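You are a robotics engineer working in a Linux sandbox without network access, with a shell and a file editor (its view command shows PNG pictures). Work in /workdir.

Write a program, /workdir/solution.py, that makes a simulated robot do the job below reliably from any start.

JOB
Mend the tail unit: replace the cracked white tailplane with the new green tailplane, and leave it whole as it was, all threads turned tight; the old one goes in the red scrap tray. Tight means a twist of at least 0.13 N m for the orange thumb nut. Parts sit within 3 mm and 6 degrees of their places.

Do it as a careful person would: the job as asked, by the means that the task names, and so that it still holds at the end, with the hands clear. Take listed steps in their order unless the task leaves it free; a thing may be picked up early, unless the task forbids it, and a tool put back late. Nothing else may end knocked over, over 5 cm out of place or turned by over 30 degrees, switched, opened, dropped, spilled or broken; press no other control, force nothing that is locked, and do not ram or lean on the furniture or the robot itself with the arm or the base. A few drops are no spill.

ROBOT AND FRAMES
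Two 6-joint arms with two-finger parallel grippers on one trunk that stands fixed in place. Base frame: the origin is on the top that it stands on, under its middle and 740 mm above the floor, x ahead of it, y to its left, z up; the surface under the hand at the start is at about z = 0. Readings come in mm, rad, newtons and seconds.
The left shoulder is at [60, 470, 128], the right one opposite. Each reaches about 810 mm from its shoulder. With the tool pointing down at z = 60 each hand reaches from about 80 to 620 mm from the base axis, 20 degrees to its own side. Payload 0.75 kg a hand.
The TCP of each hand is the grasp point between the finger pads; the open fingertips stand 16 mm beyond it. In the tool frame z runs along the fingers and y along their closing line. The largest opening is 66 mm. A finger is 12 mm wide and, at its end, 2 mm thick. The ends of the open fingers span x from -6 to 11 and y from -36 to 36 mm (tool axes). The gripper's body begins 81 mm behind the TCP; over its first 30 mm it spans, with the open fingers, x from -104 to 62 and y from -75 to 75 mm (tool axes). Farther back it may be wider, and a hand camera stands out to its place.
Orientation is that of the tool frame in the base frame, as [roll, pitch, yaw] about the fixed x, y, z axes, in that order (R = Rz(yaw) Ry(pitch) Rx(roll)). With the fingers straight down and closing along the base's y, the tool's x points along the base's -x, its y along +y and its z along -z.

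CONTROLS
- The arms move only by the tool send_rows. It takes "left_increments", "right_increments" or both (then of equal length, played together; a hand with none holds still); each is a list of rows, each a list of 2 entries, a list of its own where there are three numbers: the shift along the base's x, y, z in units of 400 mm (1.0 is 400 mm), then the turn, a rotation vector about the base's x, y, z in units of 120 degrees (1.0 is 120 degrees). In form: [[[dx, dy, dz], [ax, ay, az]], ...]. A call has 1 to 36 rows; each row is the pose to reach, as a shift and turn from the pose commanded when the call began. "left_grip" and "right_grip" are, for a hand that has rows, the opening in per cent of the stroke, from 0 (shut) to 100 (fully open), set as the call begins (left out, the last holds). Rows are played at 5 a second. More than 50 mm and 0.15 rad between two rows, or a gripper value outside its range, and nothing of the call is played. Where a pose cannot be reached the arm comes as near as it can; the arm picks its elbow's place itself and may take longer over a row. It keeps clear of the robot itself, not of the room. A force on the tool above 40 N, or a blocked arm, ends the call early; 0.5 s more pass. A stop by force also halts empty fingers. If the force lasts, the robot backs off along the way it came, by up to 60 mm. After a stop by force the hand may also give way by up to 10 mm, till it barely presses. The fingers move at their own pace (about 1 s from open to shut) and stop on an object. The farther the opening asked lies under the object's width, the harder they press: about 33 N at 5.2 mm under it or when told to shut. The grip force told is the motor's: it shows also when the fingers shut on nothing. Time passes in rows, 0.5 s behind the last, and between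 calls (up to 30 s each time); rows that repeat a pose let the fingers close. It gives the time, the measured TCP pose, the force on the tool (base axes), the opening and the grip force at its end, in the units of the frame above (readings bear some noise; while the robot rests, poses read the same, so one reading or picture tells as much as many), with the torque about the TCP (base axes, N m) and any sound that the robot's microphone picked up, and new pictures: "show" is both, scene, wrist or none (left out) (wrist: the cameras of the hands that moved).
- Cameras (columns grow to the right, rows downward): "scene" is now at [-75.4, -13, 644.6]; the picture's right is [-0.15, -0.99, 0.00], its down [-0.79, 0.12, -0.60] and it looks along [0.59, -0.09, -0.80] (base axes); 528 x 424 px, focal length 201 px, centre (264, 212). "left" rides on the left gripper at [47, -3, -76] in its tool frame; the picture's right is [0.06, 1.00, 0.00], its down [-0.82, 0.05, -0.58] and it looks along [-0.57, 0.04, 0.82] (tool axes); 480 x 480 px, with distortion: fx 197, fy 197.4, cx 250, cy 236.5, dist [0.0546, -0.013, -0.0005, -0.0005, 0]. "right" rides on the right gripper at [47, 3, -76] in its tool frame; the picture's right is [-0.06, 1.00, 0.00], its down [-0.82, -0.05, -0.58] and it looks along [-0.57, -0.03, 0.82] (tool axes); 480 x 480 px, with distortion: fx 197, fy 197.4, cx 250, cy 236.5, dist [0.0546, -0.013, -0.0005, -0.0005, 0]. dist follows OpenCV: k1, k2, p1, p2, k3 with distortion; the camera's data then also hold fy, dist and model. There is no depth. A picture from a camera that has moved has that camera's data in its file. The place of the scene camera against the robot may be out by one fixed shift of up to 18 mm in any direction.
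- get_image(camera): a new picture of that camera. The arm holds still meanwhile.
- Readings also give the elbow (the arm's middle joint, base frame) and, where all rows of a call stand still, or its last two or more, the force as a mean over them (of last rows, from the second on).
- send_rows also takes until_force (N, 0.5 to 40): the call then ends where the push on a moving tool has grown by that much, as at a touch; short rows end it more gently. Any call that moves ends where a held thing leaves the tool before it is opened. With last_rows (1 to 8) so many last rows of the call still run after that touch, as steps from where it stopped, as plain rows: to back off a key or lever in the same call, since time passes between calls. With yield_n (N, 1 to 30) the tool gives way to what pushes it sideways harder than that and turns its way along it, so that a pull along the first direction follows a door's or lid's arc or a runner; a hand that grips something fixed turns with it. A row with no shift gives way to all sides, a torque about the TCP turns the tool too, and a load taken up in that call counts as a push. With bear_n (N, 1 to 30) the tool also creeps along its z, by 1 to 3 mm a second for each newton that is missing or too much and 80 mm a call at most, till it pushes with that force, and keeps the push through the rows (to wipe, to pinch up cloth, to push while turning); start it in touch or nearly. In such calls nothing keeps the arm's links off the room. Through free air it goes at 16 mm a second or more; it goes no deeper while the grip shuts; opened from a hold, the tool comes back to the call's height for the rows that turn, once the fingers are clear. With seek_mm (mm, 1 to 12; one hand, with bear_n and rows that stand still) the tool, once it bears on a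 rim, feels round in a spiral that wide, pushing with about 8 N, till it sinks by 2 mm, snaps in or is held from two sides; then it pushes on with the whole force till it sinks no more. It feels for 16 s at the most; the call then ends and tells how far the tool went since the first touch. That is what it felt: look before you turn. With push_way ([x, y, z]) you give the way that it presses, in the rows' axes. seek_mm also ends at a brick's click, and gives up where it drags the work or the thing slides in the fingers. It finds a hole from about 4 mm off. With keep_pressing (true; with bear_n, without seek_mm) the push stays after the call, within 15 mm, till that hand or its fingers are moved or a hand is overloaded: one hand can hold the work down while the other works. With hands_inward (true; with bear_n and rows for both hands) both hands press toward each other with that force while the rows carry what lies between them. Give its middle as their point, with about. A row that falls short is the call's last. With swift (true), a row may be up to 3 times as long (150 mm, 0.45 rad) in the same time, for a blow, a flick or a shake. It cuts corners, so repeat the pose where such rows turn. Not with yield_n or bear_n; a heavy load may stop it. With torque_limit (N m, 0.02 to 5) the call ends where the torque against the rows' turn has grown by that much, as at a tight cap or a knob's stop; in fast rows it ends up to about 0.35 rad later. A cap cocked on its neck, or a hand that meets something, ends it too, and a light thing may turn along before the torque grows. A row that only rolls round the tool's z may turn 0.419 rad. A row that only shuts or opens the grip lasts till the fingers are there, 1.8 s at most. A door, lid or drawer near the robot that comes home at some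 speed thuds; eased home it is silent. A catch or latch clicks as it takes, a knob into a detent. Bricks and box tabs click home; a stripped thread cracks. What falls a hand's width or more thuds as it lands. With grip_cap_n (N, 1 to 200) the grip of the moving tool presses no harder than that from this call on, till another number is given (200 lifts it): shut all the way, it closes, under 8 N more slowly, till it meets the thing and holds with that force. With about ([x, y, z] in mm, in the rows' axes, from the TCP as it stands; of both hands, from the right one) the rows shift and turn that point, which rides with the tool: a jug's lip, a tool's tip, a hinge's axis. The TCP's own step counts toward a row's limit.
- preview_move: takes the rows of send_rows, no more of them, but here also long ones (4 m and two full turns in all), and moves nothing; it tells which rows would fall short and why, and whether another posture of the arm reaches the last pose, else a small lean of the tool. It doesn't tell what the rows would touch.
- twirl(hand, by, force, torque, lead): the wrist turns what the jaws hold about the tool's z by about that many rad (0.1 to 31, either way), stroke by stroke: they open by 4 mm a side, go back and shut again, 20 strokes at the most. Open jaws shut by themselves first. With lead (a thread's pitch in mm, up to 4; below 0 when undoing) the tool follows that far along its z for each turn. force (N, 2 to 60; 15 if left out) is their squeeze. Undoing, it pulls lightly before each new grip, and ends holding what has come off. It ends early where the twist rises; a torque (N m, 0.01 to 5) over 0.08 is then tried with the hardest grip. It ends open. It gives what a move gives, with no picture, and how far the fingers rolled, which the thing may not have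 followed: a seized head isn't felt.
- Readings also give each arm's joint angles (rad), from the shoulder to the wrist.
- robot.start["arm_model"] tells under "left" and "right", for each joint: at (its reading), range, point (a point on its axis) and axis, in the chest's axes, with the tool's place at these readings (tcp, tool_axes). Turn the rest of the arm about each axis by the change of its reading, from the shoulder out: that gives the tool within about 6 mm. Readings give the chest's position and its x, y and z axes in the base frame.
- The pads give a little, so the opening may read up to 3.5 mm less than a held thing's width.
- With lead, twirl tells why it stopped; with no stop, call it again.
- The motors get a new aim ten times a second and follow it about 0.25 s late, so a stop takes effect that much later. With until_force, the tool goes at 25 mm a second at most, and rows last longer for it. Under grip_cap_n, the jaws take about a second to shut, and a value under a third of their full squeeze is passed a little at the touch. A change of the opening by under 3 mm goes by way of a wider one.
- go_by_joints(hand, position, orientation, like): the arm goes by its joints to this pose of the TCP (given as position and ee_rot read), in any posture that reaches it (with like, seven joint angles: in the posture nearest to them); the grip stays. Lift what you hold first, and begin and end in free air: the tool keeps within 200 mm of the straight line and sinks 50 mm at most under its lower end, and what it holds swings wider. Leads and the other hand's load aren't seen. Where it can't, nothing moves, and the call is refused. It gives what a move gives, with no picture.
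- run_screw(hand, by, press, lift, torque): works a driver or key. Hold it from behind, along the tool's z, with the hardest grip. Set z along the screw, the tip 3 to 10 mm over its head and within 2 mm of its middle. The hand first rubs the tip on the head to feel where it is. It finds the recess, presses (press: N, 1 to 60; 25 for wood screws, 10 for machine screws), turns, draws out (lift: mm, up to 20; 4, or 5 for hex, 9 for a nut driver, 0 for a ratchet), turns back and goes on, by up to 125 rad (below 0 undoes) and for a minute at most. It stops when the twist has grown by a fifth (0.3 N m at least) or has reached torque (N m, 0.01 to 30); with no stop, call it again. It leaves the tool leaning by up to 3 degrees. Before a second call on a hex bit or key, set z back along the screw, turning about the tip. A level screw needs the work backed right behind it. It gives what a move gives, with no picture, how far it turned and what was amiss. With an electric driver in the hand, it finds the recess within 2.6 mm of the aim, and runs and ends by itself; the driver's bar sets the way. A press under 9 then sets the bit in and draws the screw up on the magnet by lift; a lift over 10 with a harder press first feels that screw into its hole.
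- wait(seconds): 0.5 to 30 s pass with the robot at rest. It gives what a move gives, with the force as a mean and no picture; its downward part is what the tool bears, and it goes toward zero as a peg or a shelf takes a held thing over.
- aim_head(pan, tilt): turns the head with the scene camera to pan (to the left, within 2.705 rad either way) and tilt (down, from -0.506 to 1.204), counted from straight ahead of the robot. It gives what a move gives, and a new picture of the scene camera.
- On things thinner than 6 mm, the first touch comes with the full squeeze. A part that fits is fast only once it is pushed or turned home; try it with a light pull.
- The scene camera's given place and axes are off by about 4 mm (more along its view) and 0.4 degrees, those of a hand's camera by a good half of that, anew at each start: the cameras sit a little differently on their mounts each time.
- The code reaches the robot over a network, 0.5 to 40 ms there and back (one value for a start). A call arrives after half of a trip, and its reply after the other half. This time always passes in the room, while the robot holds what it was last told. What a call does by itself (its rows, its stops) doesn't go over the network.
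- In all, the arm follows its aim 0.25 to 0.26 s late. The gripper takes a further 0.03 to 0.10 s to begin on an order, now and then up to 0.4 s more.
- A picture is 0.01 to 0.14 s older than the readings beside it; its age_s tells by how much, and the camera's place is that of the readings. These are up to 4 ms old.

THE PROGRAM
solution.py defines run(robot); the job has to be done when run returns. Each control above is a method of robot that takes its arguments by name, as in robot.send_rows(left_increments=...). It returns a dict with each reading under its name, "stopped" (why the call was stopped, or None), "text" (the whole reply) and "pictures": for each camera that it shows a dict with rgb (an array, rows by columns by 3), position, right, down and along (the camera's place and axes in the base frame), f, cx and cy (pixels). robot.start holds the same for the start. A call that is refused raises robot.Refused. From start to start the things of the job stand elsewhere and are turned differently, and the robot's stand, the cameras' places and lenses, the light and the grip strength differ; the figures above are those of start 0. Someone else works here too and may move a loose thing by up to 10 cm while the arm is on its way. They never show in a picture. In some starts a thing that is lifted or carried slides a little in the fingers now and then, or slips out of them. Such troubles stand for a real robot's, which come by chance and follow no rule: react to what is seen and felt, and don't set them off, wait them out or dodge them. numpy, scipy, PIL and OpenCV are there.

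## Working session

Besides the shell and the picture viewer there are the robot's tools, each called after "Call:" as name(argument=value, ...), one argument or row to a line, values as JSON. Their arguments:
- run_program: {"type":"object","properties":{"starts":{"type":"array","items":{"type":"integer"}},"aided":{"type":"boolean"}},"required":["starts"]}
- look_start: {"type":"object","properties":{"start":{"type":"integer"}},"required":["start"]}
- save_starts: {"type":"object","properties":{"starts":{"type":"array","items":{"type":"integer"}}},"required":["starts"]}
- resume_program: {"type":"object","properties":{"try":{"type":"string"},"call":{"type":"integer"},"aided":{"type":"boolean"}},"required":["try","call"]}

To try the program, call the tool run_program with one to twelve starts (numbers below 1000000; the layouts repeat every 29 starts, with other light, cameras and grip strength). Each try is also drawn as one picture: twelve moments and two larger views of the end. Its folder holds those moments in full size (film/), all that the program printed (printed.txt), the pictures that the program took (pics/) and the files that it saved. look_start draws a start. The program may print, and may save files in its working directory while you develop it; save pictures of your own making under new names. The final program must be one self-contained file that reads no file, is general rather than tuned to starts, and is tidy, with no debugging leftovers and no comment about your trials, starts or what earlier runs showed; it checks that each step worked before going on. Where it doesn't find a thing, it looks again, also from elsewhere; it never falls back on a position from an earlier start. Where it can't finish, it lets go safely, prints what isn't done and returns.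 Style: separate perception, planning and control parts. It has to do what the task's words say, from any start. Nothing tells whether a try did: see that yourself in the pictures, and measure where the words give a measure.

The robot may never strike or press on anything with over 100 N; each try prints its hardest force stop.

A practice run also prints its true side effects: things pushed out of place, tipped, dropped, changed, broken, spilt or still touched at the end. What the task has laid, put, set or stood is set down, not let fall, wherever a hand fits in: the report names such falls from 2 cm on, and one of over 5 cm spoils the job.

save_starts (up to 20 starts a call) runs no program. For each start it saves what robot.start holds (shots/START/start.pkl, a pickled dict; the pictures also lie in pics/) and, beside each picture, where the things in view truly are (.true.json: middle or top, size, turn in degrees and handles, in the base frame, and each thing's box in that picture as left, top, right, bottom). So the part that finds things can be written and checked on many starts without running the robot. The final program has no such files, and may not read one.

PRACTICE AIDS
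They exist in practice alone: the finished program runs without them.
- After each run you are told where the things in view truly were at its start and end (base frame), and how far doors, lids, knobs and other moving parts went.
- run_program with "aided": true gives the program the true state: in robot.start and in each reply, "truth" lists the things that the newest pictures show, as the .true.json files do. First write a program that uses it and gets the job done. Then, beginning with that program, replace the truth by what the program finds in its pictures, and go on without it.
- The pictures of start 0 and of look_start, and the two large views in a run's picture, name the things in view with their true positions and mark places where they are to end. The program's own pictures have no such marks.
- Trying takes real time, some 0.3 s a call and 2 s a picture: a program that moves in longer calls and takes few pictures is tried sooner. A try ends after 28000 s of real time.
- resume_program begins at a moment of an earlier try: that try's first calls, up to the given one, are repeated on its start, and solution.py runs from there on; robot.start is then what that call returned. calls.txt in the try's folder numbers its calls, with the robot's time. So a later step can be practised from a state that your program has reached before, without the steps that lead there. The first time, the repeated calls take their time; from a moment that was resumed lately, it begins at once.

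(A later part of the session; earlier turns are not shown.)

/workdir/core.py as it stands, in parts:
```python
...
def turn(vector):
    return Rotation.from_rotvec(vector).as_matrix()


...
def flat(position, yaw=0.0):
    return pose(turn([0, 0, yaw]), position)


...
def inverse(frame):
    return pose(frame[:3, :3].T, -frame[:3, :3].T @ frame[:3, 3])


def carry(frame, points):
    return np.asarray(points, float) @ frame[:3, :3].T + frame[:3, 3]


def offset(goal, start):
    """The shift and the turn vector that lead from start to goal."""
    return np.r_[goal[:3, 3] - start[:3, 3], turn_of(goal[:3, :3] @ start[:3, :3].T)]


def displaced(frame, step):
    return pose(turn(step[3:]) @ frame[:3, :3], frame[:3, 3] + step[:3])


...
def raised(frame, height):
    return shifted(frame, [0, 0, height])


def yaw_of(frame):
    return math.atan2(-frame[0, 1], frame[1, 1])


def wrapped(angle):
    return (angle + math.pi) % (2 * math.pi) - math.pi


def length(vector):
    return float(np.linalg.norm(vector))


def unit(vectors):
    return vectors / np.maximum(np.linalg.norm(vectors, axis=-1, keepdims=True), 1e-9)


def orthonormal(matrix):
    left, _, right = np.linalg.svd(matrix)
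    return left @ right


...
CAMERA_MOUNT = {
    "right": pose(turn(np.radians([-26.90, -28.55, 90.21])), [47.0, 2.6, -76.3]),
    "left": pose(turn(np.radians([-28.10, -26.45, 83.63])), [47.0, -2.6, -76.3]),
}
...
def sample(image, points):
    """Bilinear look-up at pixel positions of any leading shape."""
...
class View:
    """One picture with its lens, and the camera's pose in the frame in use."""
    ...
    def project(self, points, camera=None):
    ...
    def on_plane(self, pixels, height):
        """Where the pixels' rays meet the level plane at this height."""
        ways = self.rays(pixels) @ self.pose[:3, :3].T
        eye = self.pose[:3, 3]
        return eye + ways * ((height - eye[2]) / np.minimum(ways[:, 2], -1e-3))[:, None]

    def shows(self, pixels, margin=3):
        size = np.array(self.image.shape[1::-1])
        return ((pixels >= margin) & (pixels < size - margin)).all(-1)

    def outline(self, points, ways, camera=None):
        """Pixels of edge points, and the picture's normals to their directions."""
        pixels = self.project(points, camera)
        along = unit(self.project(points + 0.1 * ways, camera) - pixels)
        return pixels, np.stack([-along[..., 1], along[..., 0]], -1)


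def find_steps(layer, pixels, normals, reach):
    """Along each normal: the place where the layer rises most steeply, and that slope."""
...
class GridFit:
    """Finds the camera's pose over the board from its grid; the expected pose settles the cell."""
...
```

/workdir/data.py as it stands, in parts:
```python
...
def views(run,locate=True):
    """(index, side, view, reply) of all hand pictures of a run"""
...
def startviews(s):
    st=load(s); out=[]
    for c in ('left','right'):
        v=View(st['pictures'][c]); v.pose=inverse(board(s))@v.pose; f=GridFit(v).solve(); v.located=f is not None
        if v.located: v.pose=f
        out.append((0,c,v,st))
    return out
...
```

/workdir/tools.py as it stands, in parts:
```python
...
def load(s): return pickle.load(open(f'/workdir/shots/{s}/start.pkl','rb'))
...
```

```bash
cd /workdir && rm src/c_nut.py && cat > src/c_things.py <<'E'


# ----------------------------------------------------------------------------
# Perception: the things of the job (a thing's frame lies in the middle of its top)
# ----------------------------------------------------------------------------

NUT_HEIGHT = 14.0
PLANE_THICKNESS = 7.0
HOLES = np.array([[0.0, -26.0, 0.0], [0.0, 26.0, 0.0]])
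TRAY_HEIGHT = 30.0
TRAY_FLOOR = 4.0
WORK_AREA = np.array([[-260.0, -540.0], [220.0, 540.0]])
CELL = 2.5


def ring(radius, count=48):
    angles = np.linspace(0, 2 * math.pi, count, endpoint=False)
    return radius * np.column_stack([np.cos(angles), np.sin(angles)])


def mirrored(half):
    """A counter-clockwise outline from its half on the side of positive y."""
    half = np.array(half, float)
    return np.vstack([half, half[::-1] * [1, -1]])


def hue_mask(image, hues, saturation, brightness):
    hue, strength, value = np.moveaxis(cv2.cvtColor(cv2.GaussianBlur(image, (0, 0), 0.8), cv2.COLOR_RGB2HSV), 2, 0)
    return ((hue - hues[0]) % 360 < hues[1] - hues[0]) & (strength > saturation) & (value > brightness)


def orange(image):
    return hue_mask(image, (11, 30), 0.55, 45)


def red(image):
    return hue_mask(image, (-10, 11), 0.55, 40)


def green(image):
    return hue_mask(image, (62, 100), 0.55, 35)


def white(image):
    return ~hue_mask(image, (0, 360), 0.42, 0) & (image[..., 0] > np.maximum(image[..., 2], 105))


def dark(image):
    return cv2.GaussianBlur(image, (0, 0), 0.8).max(2) < 62


class Shape:
    """An upright prism of one colour. `contrast` weighs red, green and blue so that it stands out."""

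    def __init__(self, corners, sides, colour, contrast, holes=(), painted=None):
        self.corners, self.colour, self.contrast = corners, colour, np.float32(contrast)
        points, outward, lows = [], [], []
        for number, (first, last) in enumerate(zip(corners, np.roll(corners, -1, 0))):
            count = math.ceil(length(last - first) / 4)
            points += [first + (last - first) * (k + 0.5) / count for k in range(count)]
            outward += [unit(last - first)[::-1] * [1, -1]] * count
            lows += [sides[number != painted]] * count
        for centre, radius in holes:
            points += list(centre + ring(radius, 20))
            outward += list(-ring(1.0, 20))
            lows += [sides[0]] * 20
        self.points = np.column_stack([points, np.full(len(points), sides[0])])
        self.outward = np.column_stack([outward, np.zeros(len(points))])
        self.lows = np.array(lows)

    def edges(self, frame, eye):
        """Points of the outline as seen from the eye, and their directions."""
        facing = ((carry(inverse(frame), eye) - self.points) * self.outward).sum(1) > 0
        points = np.column_stack([self.points[:, :2], np.where(facing, self.lows, self.points[:, 2])])
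        return carry(frame, points), np.cross(self.outward, [0, 0, 1]) @ frame[:3, :3].T

    def fit(self, view, guess, play, reach=8.0):
        """The frame that lays the outline on the picture's edges, or None.

        `play` tells how far each shift and turn (in the guess's axes) may differ from the guess.
        """
        layer, hidden = view.image @ self.contrast, dark(view.image)
        play = np.maximum(play, [0.01] * 3 + [1e-4] * 3)
        step = np.zeros(6)

        def placed(trial):
            return guess @ pose(turn(trial[3:]), trial[:3])

        for reach in (reach, (reach + 3) / 2, 3.0, 2.5):
            frame = placed(step)
            points, ways = self.edges(frame, view.pose[:3, 3])
            pixels, normals = view.outline(points, ways)
            found, slope = find_steps(layer, pixels, normals, reach)
            visible = view.shows(pixels) & (sample(np.float32(hidden), pixels + 2 * normals) < 0.5)
            clear = visible & (slope > 6)
            if clear.sum() < 20:
                return None
            local = carry(inverse(frame), points)

            def misfit(trial):
                gaps = ((found - view.project(carry(placed(trial), local))) * normals).sum(1)
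                return np.r_[gaps * clear, 0.3 * trial / play]

            result = least_squares(misfit, step, loss="soft_l1" if reach > 3 else "cauchy", f_scale=reach / 6,
                                   x_scale=np.minimum(play, [1, 1, 1, 0.02, 0.02, 0.02]), max_nfev=12)
            step = result.x
        agreeing = (clear & (np.abs(result.fun[:-6]) < 0.9)).sum()
        self.share = agreeing / visible.sum()
        return placed(step) if agreeing >= max(20, 0.6 * visible.sum()) else None

    def stencil(self, yaw):
        """The shape from above: 1 inside, -1 in a band around it."""
        corners = carry(flat([0, 0, 0], yaw), np.column_stack([self.corners, 0 * self.corners[:, 0]]))[:, :2] / CELL
        half = np.ceil(np.abs(corners).max(0)).astype(int) + 6
        inside = np.zeros(2 * half + 1, np.uint8)
        cv2.fillPoly(inside, [np.int32(16 * (corners + half)[:, ::-1])], 1, shift=4)
        distance = ndi.distance_transform_edt(1 - inside)
        return np.float32(inside) - ((distance > 1.5) & (distance < 4.5))

    def search(self, view, heights, yaws):
        """The rough frame at which the shape lies level anywhere in the picture, or None."""
        colour = self.colour(view.image)
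        evidence = np.float32(colour) - (~colour & ~dark(view.image))
        xs, ys = (np.arange(low, high, CELL) for low, high in WORK_AREA.T)
        best, found = 0.35, None
        for height in heights:
            pixels = view.project(np.stack(np.meshgrid(xs, ys, [height], indexing="ij"), -1)[:, :, 0])
            above = np.float32(sample(evidence, pixels) * view.shows(pixels))
            for yaw in yaws:
                stencil = self.stencil(yaw)
                scores = cv2.filter2D(above, -1, stencil, borderType=cv2.BORDER_CONSTANT) / np.abs(stencil).sum()
                row, column = np.unravel_index(scores.argmax(), scores.shape)
                if scores[row, column] > best:
                    best, found = scores[row, column], flat([xs[row], ys[column], height], yaw)
        self.score = best
        return found


PLANE_OUTLINE = [(26, 40), (20, 127.5), (2, 130), (-11, 124), (-19, 100), (-26, 40)]
NUT = Shape(ring(10.35), (-0.25, -9.5), orange, (1, -1, 0))
OLD_PLANE = Shape(mirrored(PLANE_OUTLINE), (0, -PLANE_THICKNESS), white, (0.7, 0.3, 0))
NEW_PLANE = Shape(mirrored([(12, 128.5)] + PLANE_OUTLINE[2:]), (0, -PLANE_THICKNESS), green, (-0.5, 1, -0.5),
                  holes=[(hole[:2], 2.8) for hole in HOLES], painted=9)
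TRAY = Shape(mirrored([(52.5, 150), (47.5, 155), (-47.5, 155), (-52.5, 150)]), (0, -TRAY_HEIGHT), red, (1, -1, 0))


def find_nuts(view, heights):
    """The frames of all upright nuts whose tops lie at one of these heights."""
    labels, count = ndi.label(orange(view.image))
    nuts = []
    for number in range(1, count + 1):
        rows, columns = np.nonzero(labels == number)
        if len(rows) < 25:
            continue
        fits = []
        for height in heights:
            guess = flat(view.on_plane([columns.mean(), rows.mean()], height - 5)[0] + [0, 0, 5])
            pixels = view.project(NUT.edges(guess, view.pose[:3, 3])[0])
            size = len(rows) / max(cv2.contourArea(np.float32(pixels)), 1)
            inside = ((guess[:2, 3] > WORK_AREA[0]) & (guess[:2, 3] < WORK_AREA[1])).all()
            frame = NUT.fit(view, guess, [20, 20, 0, 0, 0, 0], 5) if inside and 0.55 < size < 1.3 else None
            if frame is not None:
                fits.append((NUT.share, frame))
        if fits:
            nuts.append(max(fits, key=lambda fit: fit[0])[1])
    return nuts
E
cat > src/e_arm.py <<'E'


# ----------------------------------------------------------------------------
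# Control: one arm
# ----------------------------------------------------------------------------

MOVING_JOINTS = [0, 1, 3, 4, 5, 6]
SHOULDER, ELBOW, WRIST = 1, 2, 5
WRIST_RANGE = 2.9
STROKE = 66.0


class Chain:
    """The arm's kinematics in the base frame."""

    def __init__(self, start, side):
        model = start["arm_model"][side]
        chest = pose(orthonormal(np.array(start["chest axes"]).T), start["chest position"])
        self.home = np.array(model["at"])[MOVING_JOINTS]
        self.axes = unit(np.array(model["axis"])[MOVING_JOINTS]) @ chest[:3, :3].T
        self.points = carry(chest, np.array(model["point"])[MOVING_JOINTS])
        self.tool = chest @ pose(orthonormal(np.array(model["tool_axes"]).T), model["tcp"])

    def forward(self, angles):
        """The tool's pose and its Jacobian."""
        frame, axes, points = np.eye(4), [], []
        for axis, point, rotation in zip(self.axes, self.points, turn(self.axes * (angles - self.home)[:, None])):
            axes.append(frame[:3, :3] @ axis)
            points.append(carry(frame, point))
            frame = frame @ pose(rotation, point - rotation @ point)
        frame, axes = frame @ self.tool, np.array(axes)
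        return frame, np.vstack([np.cross(axes, frame[:3, 3] - np.array(points)).T, axes.T])

    def solve(self, goal, angles, still_shoulder=False):
        """Joint angles for a pose. With the shoulder kept still, the tool leans a little instead."""
        angles = np.array(angles, float)
        weights = np.array([1, 1, 0.15, 25, 25, 25]) if still_shoulder else np.ones(6)
        for _ in range(25):
            frame, jacobian = self.forward(angles)
            if still_shoulder:
                jacobian[:, SHOULDER] = 0
            step = np.linalg.lstsq(jacobian * weights[:, None], offset(goal, frame) * weights, rcond=None)[0]
            angles += step / max(1.0, np.abs(step).max() / 0.4)
            angles[ELBOW] = max(angles[ELBOW], 0.3)
            if np.abs(step).max() < 1e-4:
                break
        return angles

    def command_for(self, angles, ways=0.0):
        """What the soft joints must be told in order to end at these angles, moving these ways."""
        wrist = carry(self.forward(angles)[0], [0, 0, -150])
        reach = (length((wrist - self.points[SHOULDER])[:2]) - 400) / 100
        sag = np.array([0, -19 - 5.4 * reach, -6.9 - 1.35 * reach, 0, 0.4 + 1.1 * reach, 0])
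        play = np.array([2.1, 16.5 + 4.1 * reach, 7.5, 1.0, 3.5, 2.5])
        return angles + (sag + play * ways) / 1000


class Arm:
    """Moves one hand in the board's frame.

    `error` is what the hand's camera last showed to lie between the true pose and the one
    that is read. `command` holds the joint angles of the pose that the robot aims at.
    """

    def __init__(self, robot, side):
        self.robot, self.side = robot, side
        self.chain = Chain(robot.start, side)
        self.mount = CAMERA_MOUNT[side]
        self.board = np.eye(4)
        self.error = np.zeros(6)
        self.take(robot.start)
        self.command = self.angles

    def take(self, reply):
        """Notes the readings of a reply."""
        self.reply = reply
        self.reading = pose(Rotation.from_euler("xyz", reply[self.side + "_ee_rot"]).as_matrix(),
                            reply[self.side + "_position"])
        self.angles = self.chain.solve(self.reading, np.array(reply[self.side + "_joint angles"])[MOVING_JOINTS])
        self.opening = reply[self.side + "_grip_width"]
        self.twist = reply[self.side + "_wrist_torque"][2]
        self.stopped = reply["stopped"]
        self.seen = None

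    @property
    def pose(self):
        return displaced(inverse(self.board) @ self.reading, self.error)

    def miss(self, goal):
        return offset(goal, self.pose)

    def angles_at(self, goal, near=None, still_shoulder=False):
        return self.chain.solve(self.board @ displaced(goal, -self.error), self.angles if near is None else near,
                                still_shoulder)

    def aim_anew(self):
        """In free air: aims at the present pose outright, so that the command is known exactly."""
        command = self.chain.command_for(self.angles)
        goal = self.chain.forward(command)[0]
        self.take(self.robot.go_by_joints(
            hand=self.side, position=goal[:3, 3].tolist(), like=list(self.reply[self.side + "_joint angles"]),
            orientation=Rotation.from_matrix(goal[:3, :3]).as_euler("xyz").tolist()))
        self.command = command

    def play(self, commands, opening=None, look=False, **options):
        """Sends joint commands as rows."""
        origin = self.chain.forward(self.command)[0]
        steps = [offset(self.chain.forward(command)[0], origin) for command in commands]
        options[self.side + "_increments"] = [[(step[:3] / 400).tolist(), (step[3:] / math.radians(120)).tolist()]
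                                              for step in steps]
        if opening is not None:
            options[self.side + "_grip"] = float(np.clip(100 * opening / STROKE, 0, 100))
        if look:
            options["show"] = "wrist"
        self.take(self.robot.send_rows(**options))
        self.command = self.angles if self.stopped else commands[-1]

    def path(self, goal, stride, still_shoulder):
        """Joint commands that take the tool along the straight line to the goal."""
        start = self.pose
        whole = offset(goal, start)
        count = max(1, math.ceil(max(length(whole[:3]) / stride, length(whole[3:]) / 0.09)))
        angles, commands = self.angles, []
        for number in range(1, count + 1):
            following = self.angles_at(displaced(start, whole * number / count), angles, still_shoulder)
            ways = np.clip((following - angles) * count / 0.001, -1, 1)
            if number == 1 and count > 1:
                commands.append(self.chain.command_for(angles, ways))
            commands.append(self.chain.command_for(following, ways))
            angles = following
        return commands

    def move(self, goal, stride=22.0, still_shoulder=False, **options):
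        """Goes straight to the goal; the wrist first turns the long way round where it must."""
        wrist = self.angles_at(goal)[WRIST]
        if abs(wrist) > WRIST_RANGE + 0.1:
            self.roll(wrapped(wrist) - self.angles[WRIST])
        commands = self.path(goal, stride, still_shoulder)
        while len(commands) > 34:
            self.play(commands[:34])
            if self.stopped:
                return
            commands = self.path(goal, stride, still_shoulder)
        self.play(commands + commands[-1:], **options)

    def settle(self, goal, within=0.6, height=1.5, tries=6):
        """Repeats small moves until the tool stands at the goal; tells whether it does."""
        for _ in range(tries):
            miss = self.miss(goal)
            if length(miss[:2]) < within and abs(miss[2]) < height and abs(miss[5]) < 0.012:
                return True
            self.move(goal, stride=5, still_shoulder=length(miss[:3]) < 8 and length(miss[3:5]) < 0.025)
        return False

    def grip(self, opening, force=200, **options):
        self.play([self.command] * 2, opening=opening, grip_cap_n=force, **options)

    def roll(self, angle, pace=0.4, sink=0.0, **options):
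        """Turns the wrist alone, clockwise from above. With sink, the hand leans that far down meanwhile."""
        leaning = self.angles_at(raised(self.pose, -sink), still_shoulder=True) if sink else self.angles
        held = self.chain.command_for(leaning, np.clip((leaning - self.angles) / 0.001, -1, 1))
        count = max(1, math.ceil(abs(angle) / pace))
        commands = [held + angle * share * np.eye(6)[WRIST] for share in np.linspace(0, 1, count + 1)]
        waiting = [self.command] * 2 if "opening" in options else []
        self.play(waiting + commands + commands[-1:], **options)

    def look(self):
        """A picture from where the hand rests. The grid in it renews the hand's true pose."""
        if self.seen is None:
            if self.side not in (self.reply.get("pictures") or {}):
                self.play([self.chain.command_for(self.angles)], look=True)
            view = View(self.reply["pictures"][self.side])
            view.pose = self.pose @ self.mount
            found = GridFit(view).solve()
            view.located = found is not None
            if view.located:
                view.pose = found
                self.error = offset(found @ inverse(self.mount), inverse(self.board) @ self.reading)
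            self.seen = view
        return self.seen
E
cat src/[a-z]_*.py > core.py
cat > t22.py <<'E'
from data import *
import time
def P(F): return None if F is None else '%s yaw %.1f tilt %s'%(F[:3,3],math.degrees(yaw_of(F)),np.degrees(F[:2,2]))
V=[(r,i,c,v) for r,i,c,v in pickle.load(open('tmp/views.pkl','rb')) if r=='runs/004_start0']
for s in range(0,40,5): V+=[(s,)+x[:3] for x in startviews(s)]
for r,i,c,v in V:
    t=time.time(); print(r,i,c,v.pose[:3,3],'nuts',[n[:3,3] for n in find_nuts(v,(100,23))])
    for name,S,hs,yaws in (('new',NEW_PLANE,(36,16),np.radians(np.arange(0,360,6))),('old',OLD_PLANE,(86,),np.radians(np.arange(0,360,6))),('tray',TRAY,(39,),np.radians(np.arange(-90,90,6)))):
        g=S.search(v,hs,yaws)
        if g is None: continue
        f=S.fit(v,g,[10,10,10 if name=='new' else 0,0,0,0.1],10)
        print('    ',name,'%.2f'%S.score,g[:3,3],'%.0f'%math.degrees(yaw_of(g)),'->',P(f),'%.2f'%getattr(S,'share',0))
print(time.time()-t)
E
python3 t22.py
```

```text
runs/004_start0 0 right [  -8.4  -131.44  323.33] nuts [array([-20.01,  25.18, 100.  ]), array([-20.05, -26.56, 100.  ])]
     old 0.57 [-20.   0.  86.] -0 -> [-20.1   -0.83  86.  ] yaw -0.0 tilt [0. 0.] 1.00
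     tray 0.88 [  72.5 -235.    39. ] -0 -> [  75.43 -235.18   39.  ] yaw -0.0 tilt [ 0. -0.] 0.88
runs/004_start0 0 left [-65.18  82.65 361.47] nuts [array([-20.19, -27.14, 100.  ]), array([-20.06,  24.84, 100.  ])]
     new 0.75 [ 55.  247.5  36. ] -0 -> [ 55.7  250.26  34.4 ] yaw 0.0 tilt [ 0. -0.] 1.00
     old 0.78 [-20.   0.  86.] -0 -> [-20.24  -0.86  86.  ] yaw -0.0 tilt [-0.  0.] 0.99
     tray 0.61 [  72.5 -212.5   39. ] -0 -> None 0.44
runs/004_start0 1 left [-38.7  275.68 305.27] nuts []
     new 0.85 [ 55. 250.  36.] -0 -> [ 55.6  249.45  34.71] yaw -0.0 tilt [0. 0.] 1.00
     old 0.53 [ -2.5 457.5  86. ] -54 -> None 0.99
runs/004_start0 4 right [-37.66 -24.4  280.5 ] nuts [array([-20.12,  26.02, 100.  ]), array([-20.37, -26.44, 100.  ])]
     new 0.47 [ 62.5 247.5  16. ] -0 -> [ 57.51 257.05  28.5 ] yaw 0.1 tilt [-0.  0.] 1.00
     old 0.77 [-20.   0.  86.] -0 -> [-20.29  -0.49  86.01] yaw 0.0 tilt [-0. -0.] 0.97
     tray 0.55 [  70.  -227.5   39. ] -0 -> [  76.16 -237.7    39.  ] yaw -0.0 tilt [0. 0.] 0.75
runs/004_start0 7 right [-57.45 -23.75 231.13] nuts [array([-20.23,  25.8 , 100.  ]), array([-20.03, -26.17, 100.  ])]
     old 0.67 [-20.   -2.5  86. ] -0 -> [-20.14  -0.35  86.01] yaw 0.0 tilt [-0. -0.] 0.96
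runs/004_start0 10 right [-67.83 -23.33 209.84] nuts [array([-20.27, -26.34, 100.  ])]
     old 0.55 [187.5 -70.   86. ] -174 -> None 0.17
runs/004_start0 13 right [-66.99   3.23 215.97] nuts [array([-20.2 ,  25.83, 100.  ]), array([-20.23, -26.24, 100.  ])]
     old 0.56 [-20.   0.  86.] -0 -> [-20.18  -0.36  86.01] yaw 0.0 tilt [-0.  0.] 0.93
runs/004_start0 16 right [-20.47 -48.84 225.89] nuts [array([-20.14, -26.07, 100.  ]), array([-20.07,  25.55, 100.  ])]
     new 0.82 [ 55. 245.  36.] -0 -> [ 56.3  255.28  32.22] yaw 0.1 tilt [ 0. -0.] 0.96
     old 0.59 [142.5 302.5  86. ] -24 -> None 0.29
runs/004_start0 20 right [-137.18 -186.89  231.25] nuts []
     old 0.61 [-162.5 -187.5   86. ] -0 -> None 0.26
     tray 0.66 [  70.  -237.5   39. ] -0 -> [  75.14 -235.29   39.  ] yaw -1.0 tilt [0. 0.] 0.70
runs/004_start0 23 right [-138.68 -185.71  148.37] nuts []
     old 0.58 [ 150.  -297.5   86. ] 24 -> None 0.26
     tray 0.66 [  70. -240.   39.] -0 -> [  73.85 -234.49   39.  ] yaw 0.1 tilt [ 0. -0.] 0.84
runs/004_start0 27 right [  30.17 -232.03  230.45] nuts []
     old 0.40 [ 160.  -282.5   86. ] 12 -> None 0.26
     tray 0.85 [  75.  -237.5   39. ] -0 -> [  74.68 -235.4    38.22] yaw 0.0 tilt [0. 0.] 0.97
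runs/004_start0 30 right [  71.12 -284.05  195.31] nuts []
     new 0.67 [ 57.5 240.   36. ] -0 -> [ 51.75 294.13  24.3 ] yaw -0.9 tilt [0. 0.] 0.63
     old 0.68 [147.5  97.5  86. ] 174 -> None 0.26
     tray 0.68 [  77.5 -240.    39. ] -0 -> [  74.59 -234.82   38.24] yaw 0.1 tilt [ 0. -0.] 1.00
runs/004_start0 32 left [  4.06 246.37 221.59] nuts []
     new 0.85 [ 55. 250.  36.] -0 -> [ 54.97 249.57  35.52] yaw 0.0 tilt [-0.  0.] 1.00
     old 0.45 [157.5 252.5  86. ] 150 -> None 0.26
runs/004_start0 34 left [  4.4  245.78 152.5 ] nuts []
     new 0.79 [ 55.  247.5  36. ] -0 -> [ 54.92 249.58  35.83] yaw -0.0 tilt [0. 0.] 0.98
     old 0.49 [135. 280.  86.] -48 -> None 0.26
runs/004_start0 36 left [ 48.87 295.85 150.75] nuts []
     new 0.73 [ 55. 220.  16.] -0 -> [ 54.73 249.53  35.75] yaw 0.0 tilt [0. 0.] 1.00
     old 0.73 [ 185. -260.   86.] -168 -> None 0.24
runs/004_start0 38 left [ 49.29 295.93 253.28] nuts [array([-20.15,  25.64, 100.  ]), array([-20.09, -26.76, 100.  ])]
     new 0.78 [ 55. 235.  16.] -0 -> [ 54.66 249.53  35.89] yaw 0.1 tilt [0. 0.] 1.00
     old 0.61 [-20.   0.  86.] -0 -> [-20.9   -6.37  86.  ] yaw 0.4 tilt [-0. -0.] 0.90
     tray 0.36 [  72.5 -232.5   39. ] -0 -> [  73.86 -236.38   39.  ] yaw 0.1 tilt [-0.  0.] 0.61
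runs/004_start0 40 left [-27.15  43.37 253.44] nuts [array([-20.07,  25.73, 100.  ]), array([-20.19, -26.4 , 100.  ])]
     old 0.59 [  22.5 -425.    86. ] -0 -> None 0.32
     tray 0.79 [  72.5 -227.5   39. ] -0 -> [  75.62 -235.39   39.  ] yaw -0.4 tilt [ 0. -0.] 0.81
0 0 left [-65.18  82.65 361.47] nuts [array([-20.19, -27.14, 100.  ]), array([-20.06,  24.84, 100.  ])]
     new 0.75 [ 55.  247.5  36. ] -0 -> [ 55.7  250.26  34.4 ] yaw 0.0 tilt [ 0. -0.] 1.00
     old 0.78 [-20.   0.  86.] -0 -> [-20.24  -0.86  86.  ] yaw -0.0 tilt [-0.  0.] 0.99
     tray 0.61 [  72.5 -212.5   39. ] -0 -> None 0.44
0 0 right [  -8.4  -131.44  323.33] nuts [array([-20.01,  25.18, 100.  ]), array([-20.05, -26.56, 100.  ])]
     old 0.57 [-20.   0.  86.] -0 -> [-20.1   -0.83  86.  ] yaw -0.0 tilt [0. 0.] 1.00
     tray 0.88 [  72.5 -235.    39. ] -0 -> [  75.43 -235.18   39.  ] yaw -0.0 tilt [ 0. -0.] 0.88
5 0 left [-16.5  135.81 320.29] nuts [array([-20.24, -26.45, 100.  ]), array([-20.22,  25.41, 100.  ])]
     new 0.79 [ 55.  247.5  36. ] -0 -> [ 55.21 249.93  34.55] yaw 0.1 tilt [ 0. -0.] 1.00
     old 0.59 [-17.5   2.5  86. ] -0 -> [-20.26  -0.56  86.  ] yaw -0.0 tilt [0. 0.] 0.99
     tray 0.40 [  70.  -217.5   39. ] -0 -> [  73.12 -298.29   39.  ] yaw -0.5 tilt [0. 0.] 0.76
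5 0 right [ -11.98 -127.56  321.11] nuts [array([-20.09,  25.22, 100.  ]), array([-20.17, -26.37, 100.  ])]
     old 0.53 [-20.   0.  86.] -0 -> [-20.14  -0.79  86.  ] yaw -0.0 tilt [ 0. -0.] 1.00
     tray 0.82 [  72.5 -232.5   39. ] -0 -> [  75.65 -235.1    39.  ] yaw -0.0 tilt [ 0. -0.] 0.88
10 0 left [-45.86 143.77 320.47] nuts [array([-20.31, -26.49, 100.  ]), array([-20.34,  25.58, 100.  ])]
     new 0.87 [ 55.  247.5  36. ] -0 -> [ 55.68 250.05  34.03] yaw 0.1 tilt [ 0. -0.] 1.00
     old 0.61 [ 17.5 415.   86. ] 132 -> None 0.07
10 0 right [ -77.85 -104.02  319.45] nuts [array([-20.26,  25.5 , 100.  ]), array([-20.15, -26.26, 100.  ])]
     new 0.38 [ 65.  232.5  16. ] -0 -> [ 60.6  263.53  23.54] yaw 0.0 tilt [-0.  0.] 0.95
     old 0.74 [-20.   -2.5  86. ] -0 -> [-20.07  -0.59  86.  ] yaw 0.1 tilt [-0.  0.] 1.00
     tray 0.70 [  70.  -232.5   39. ] -0 -> [  75.64 -235.     39.  ] yaw 0.6 tilt [0. 0.] 0.69
15 0 left [-17.14 153.01 320.34] nuts [array([-20.42, -26.39, 100.  ]), array([-20.43,  25.52, 100.  ])]
     new 0.85 [ 55. 250.  36.] -0 -> [ 55.17 249.49  35.06] yaw 0.1 tilt [ 0. -0.] 1.00
     old 0.61 [-20.   0.  86.] -0 -> [-20.57  -0.47  86.  ] yaw 0.0 tilt [0. 0.] 0.99
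     tray 0.35 [  72.5 -212.5   39. ] -0 -> None 0.57
15 0 right [ -12.66 -145.92  319.16] nuts [array([-20.2 ,  25.12, 100.  ]), array([-20.28, -26.5 , 100.  ])]
     new 0.36 [150.   92.5  16. ] 132 -> None 0.37
     old 0.60 [  30.  -417.5   86. ] -132 -> None 0.99
     tray 0.84 [  72.5 -235.    39. ] -0 -> [  75.67 -235.08   39.  ] yaw 0.1 tilt [0. 0.] 0.90
20 0 left [-78.29 118.75 320.49] nuts [array([-20.17, -26.66, 100.  ]), array([-20.17,  25.35, 100.  ])]
     new 0.75 [ 55. 245.  36.] -0 -> [ 56.36 250.22  33.66] yaw 0.1 tilt [ 0. -0.] 0.94
     old 0.76 [-20.   0.  86.] -0 -> [-20.02  -0.79  86.  ] yaw -0.1 tilt [-0.  0.] 0.98
20 0 right [ -31.46 -124.09  315.11] nuts [array([-20.37,  25.35, 100.  ]), array([-20.47, -26.26, 100.  ])]
     old 0.58 [  25. -405.   86.] -132 -> None 0.98
     tray 0.80 [  72.5 -232.5   39. ] -0 -> [  76.47 -235.08   39.  ] yaw 0.1 tilt [0. 0.] 0.86
25 0 left [ -3.   133.49 315.59] nuts [array([-20.41, -26.39, 100.  ]), array([-20.4 ,  25.66, 100.  ])]
     new 0.85 [ 55. 250.  36.] -0 -> [ 55.05 249.99  34.64] yaw 0.1 tilt [-0. -0.] 0.98
     old 0.49 [-20.   -2.5  86. ] -0 -> [-20.39  -0.31  86.  ] yaw -0.0 tilt [ 0. -0.] 0.99
25 0 right [  -0.2  -104.92  314.58] nuts [array([-19.97,  25.43, 100.  ]), array([-20.11, -26.1 , 100.  ])]
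     old 0.63 [-17.5  -2.5  86. ] -0 -> [-20.05  -0.5   86.  ] yaw -0.0 tilt [ 0. -0.] 1.00
     tray 0.88 [  75.  -232.5   39. ] -0 -> [  75.44 -235.01   39.  ] yaw -0.0 tilt [0. 0.] 0.95
30 0 left [-20.42 166.19 320.41] nuts [array([-19.89, -26.5 , 100.  ]), array([-19.95,  25.46, 100.  ])]
     new 0.85 [ 55. 250.  36.] -0 -> [ 55.37 249.41  35.07] yaw 0.1 tilt [-0. -0.] 1.00
     old 0.56 [132.5 190.   86. ] -6 -> None 0.31
30 0 right [ -12.37 -128.73  312.6 ] nuts [array([-20.02, -26.34, 100.  ])]
     new 0.39 [162.5  72.5  16. ] -54 -> None 0.34
     old 0.44 [ 207.5 -137.5   86. ] 180 -> None 0.19
     tray 0.86 [  72.5 -232.5   39. ] -0 -> [  75.91 -235.05   39.  ] yaw -0.0 tilt [0. 0.] 0.87
35 0 left [-92.71 155.36 364.46] nuts [array([-20.16, -26.73, 100.  ]), array([-20.12,  25.1 , 100.  ])]
     new 0.57 [ 52.5 247.5  36. ] -0 -> [ 55.87 249.59  34.43] yaw 0.0 tilt [ 0. -0.] 1.00
35 0 right [ -46.63 -161.63  315.01] nuts [array([-19.98,  25.22, 100.  ]), array([-20.05, -26.45, 100.  ])]
     old 0.62 [   2.5 -417.5   86. ] -126 -> None 0.19
     tray 0.78 [  72.5 -232.5   39. ] -0 -> [  76.19 -235.19   39.  ] yaw 0.1 tilt [0. 0.] 0.82
0.9310474395751953
```

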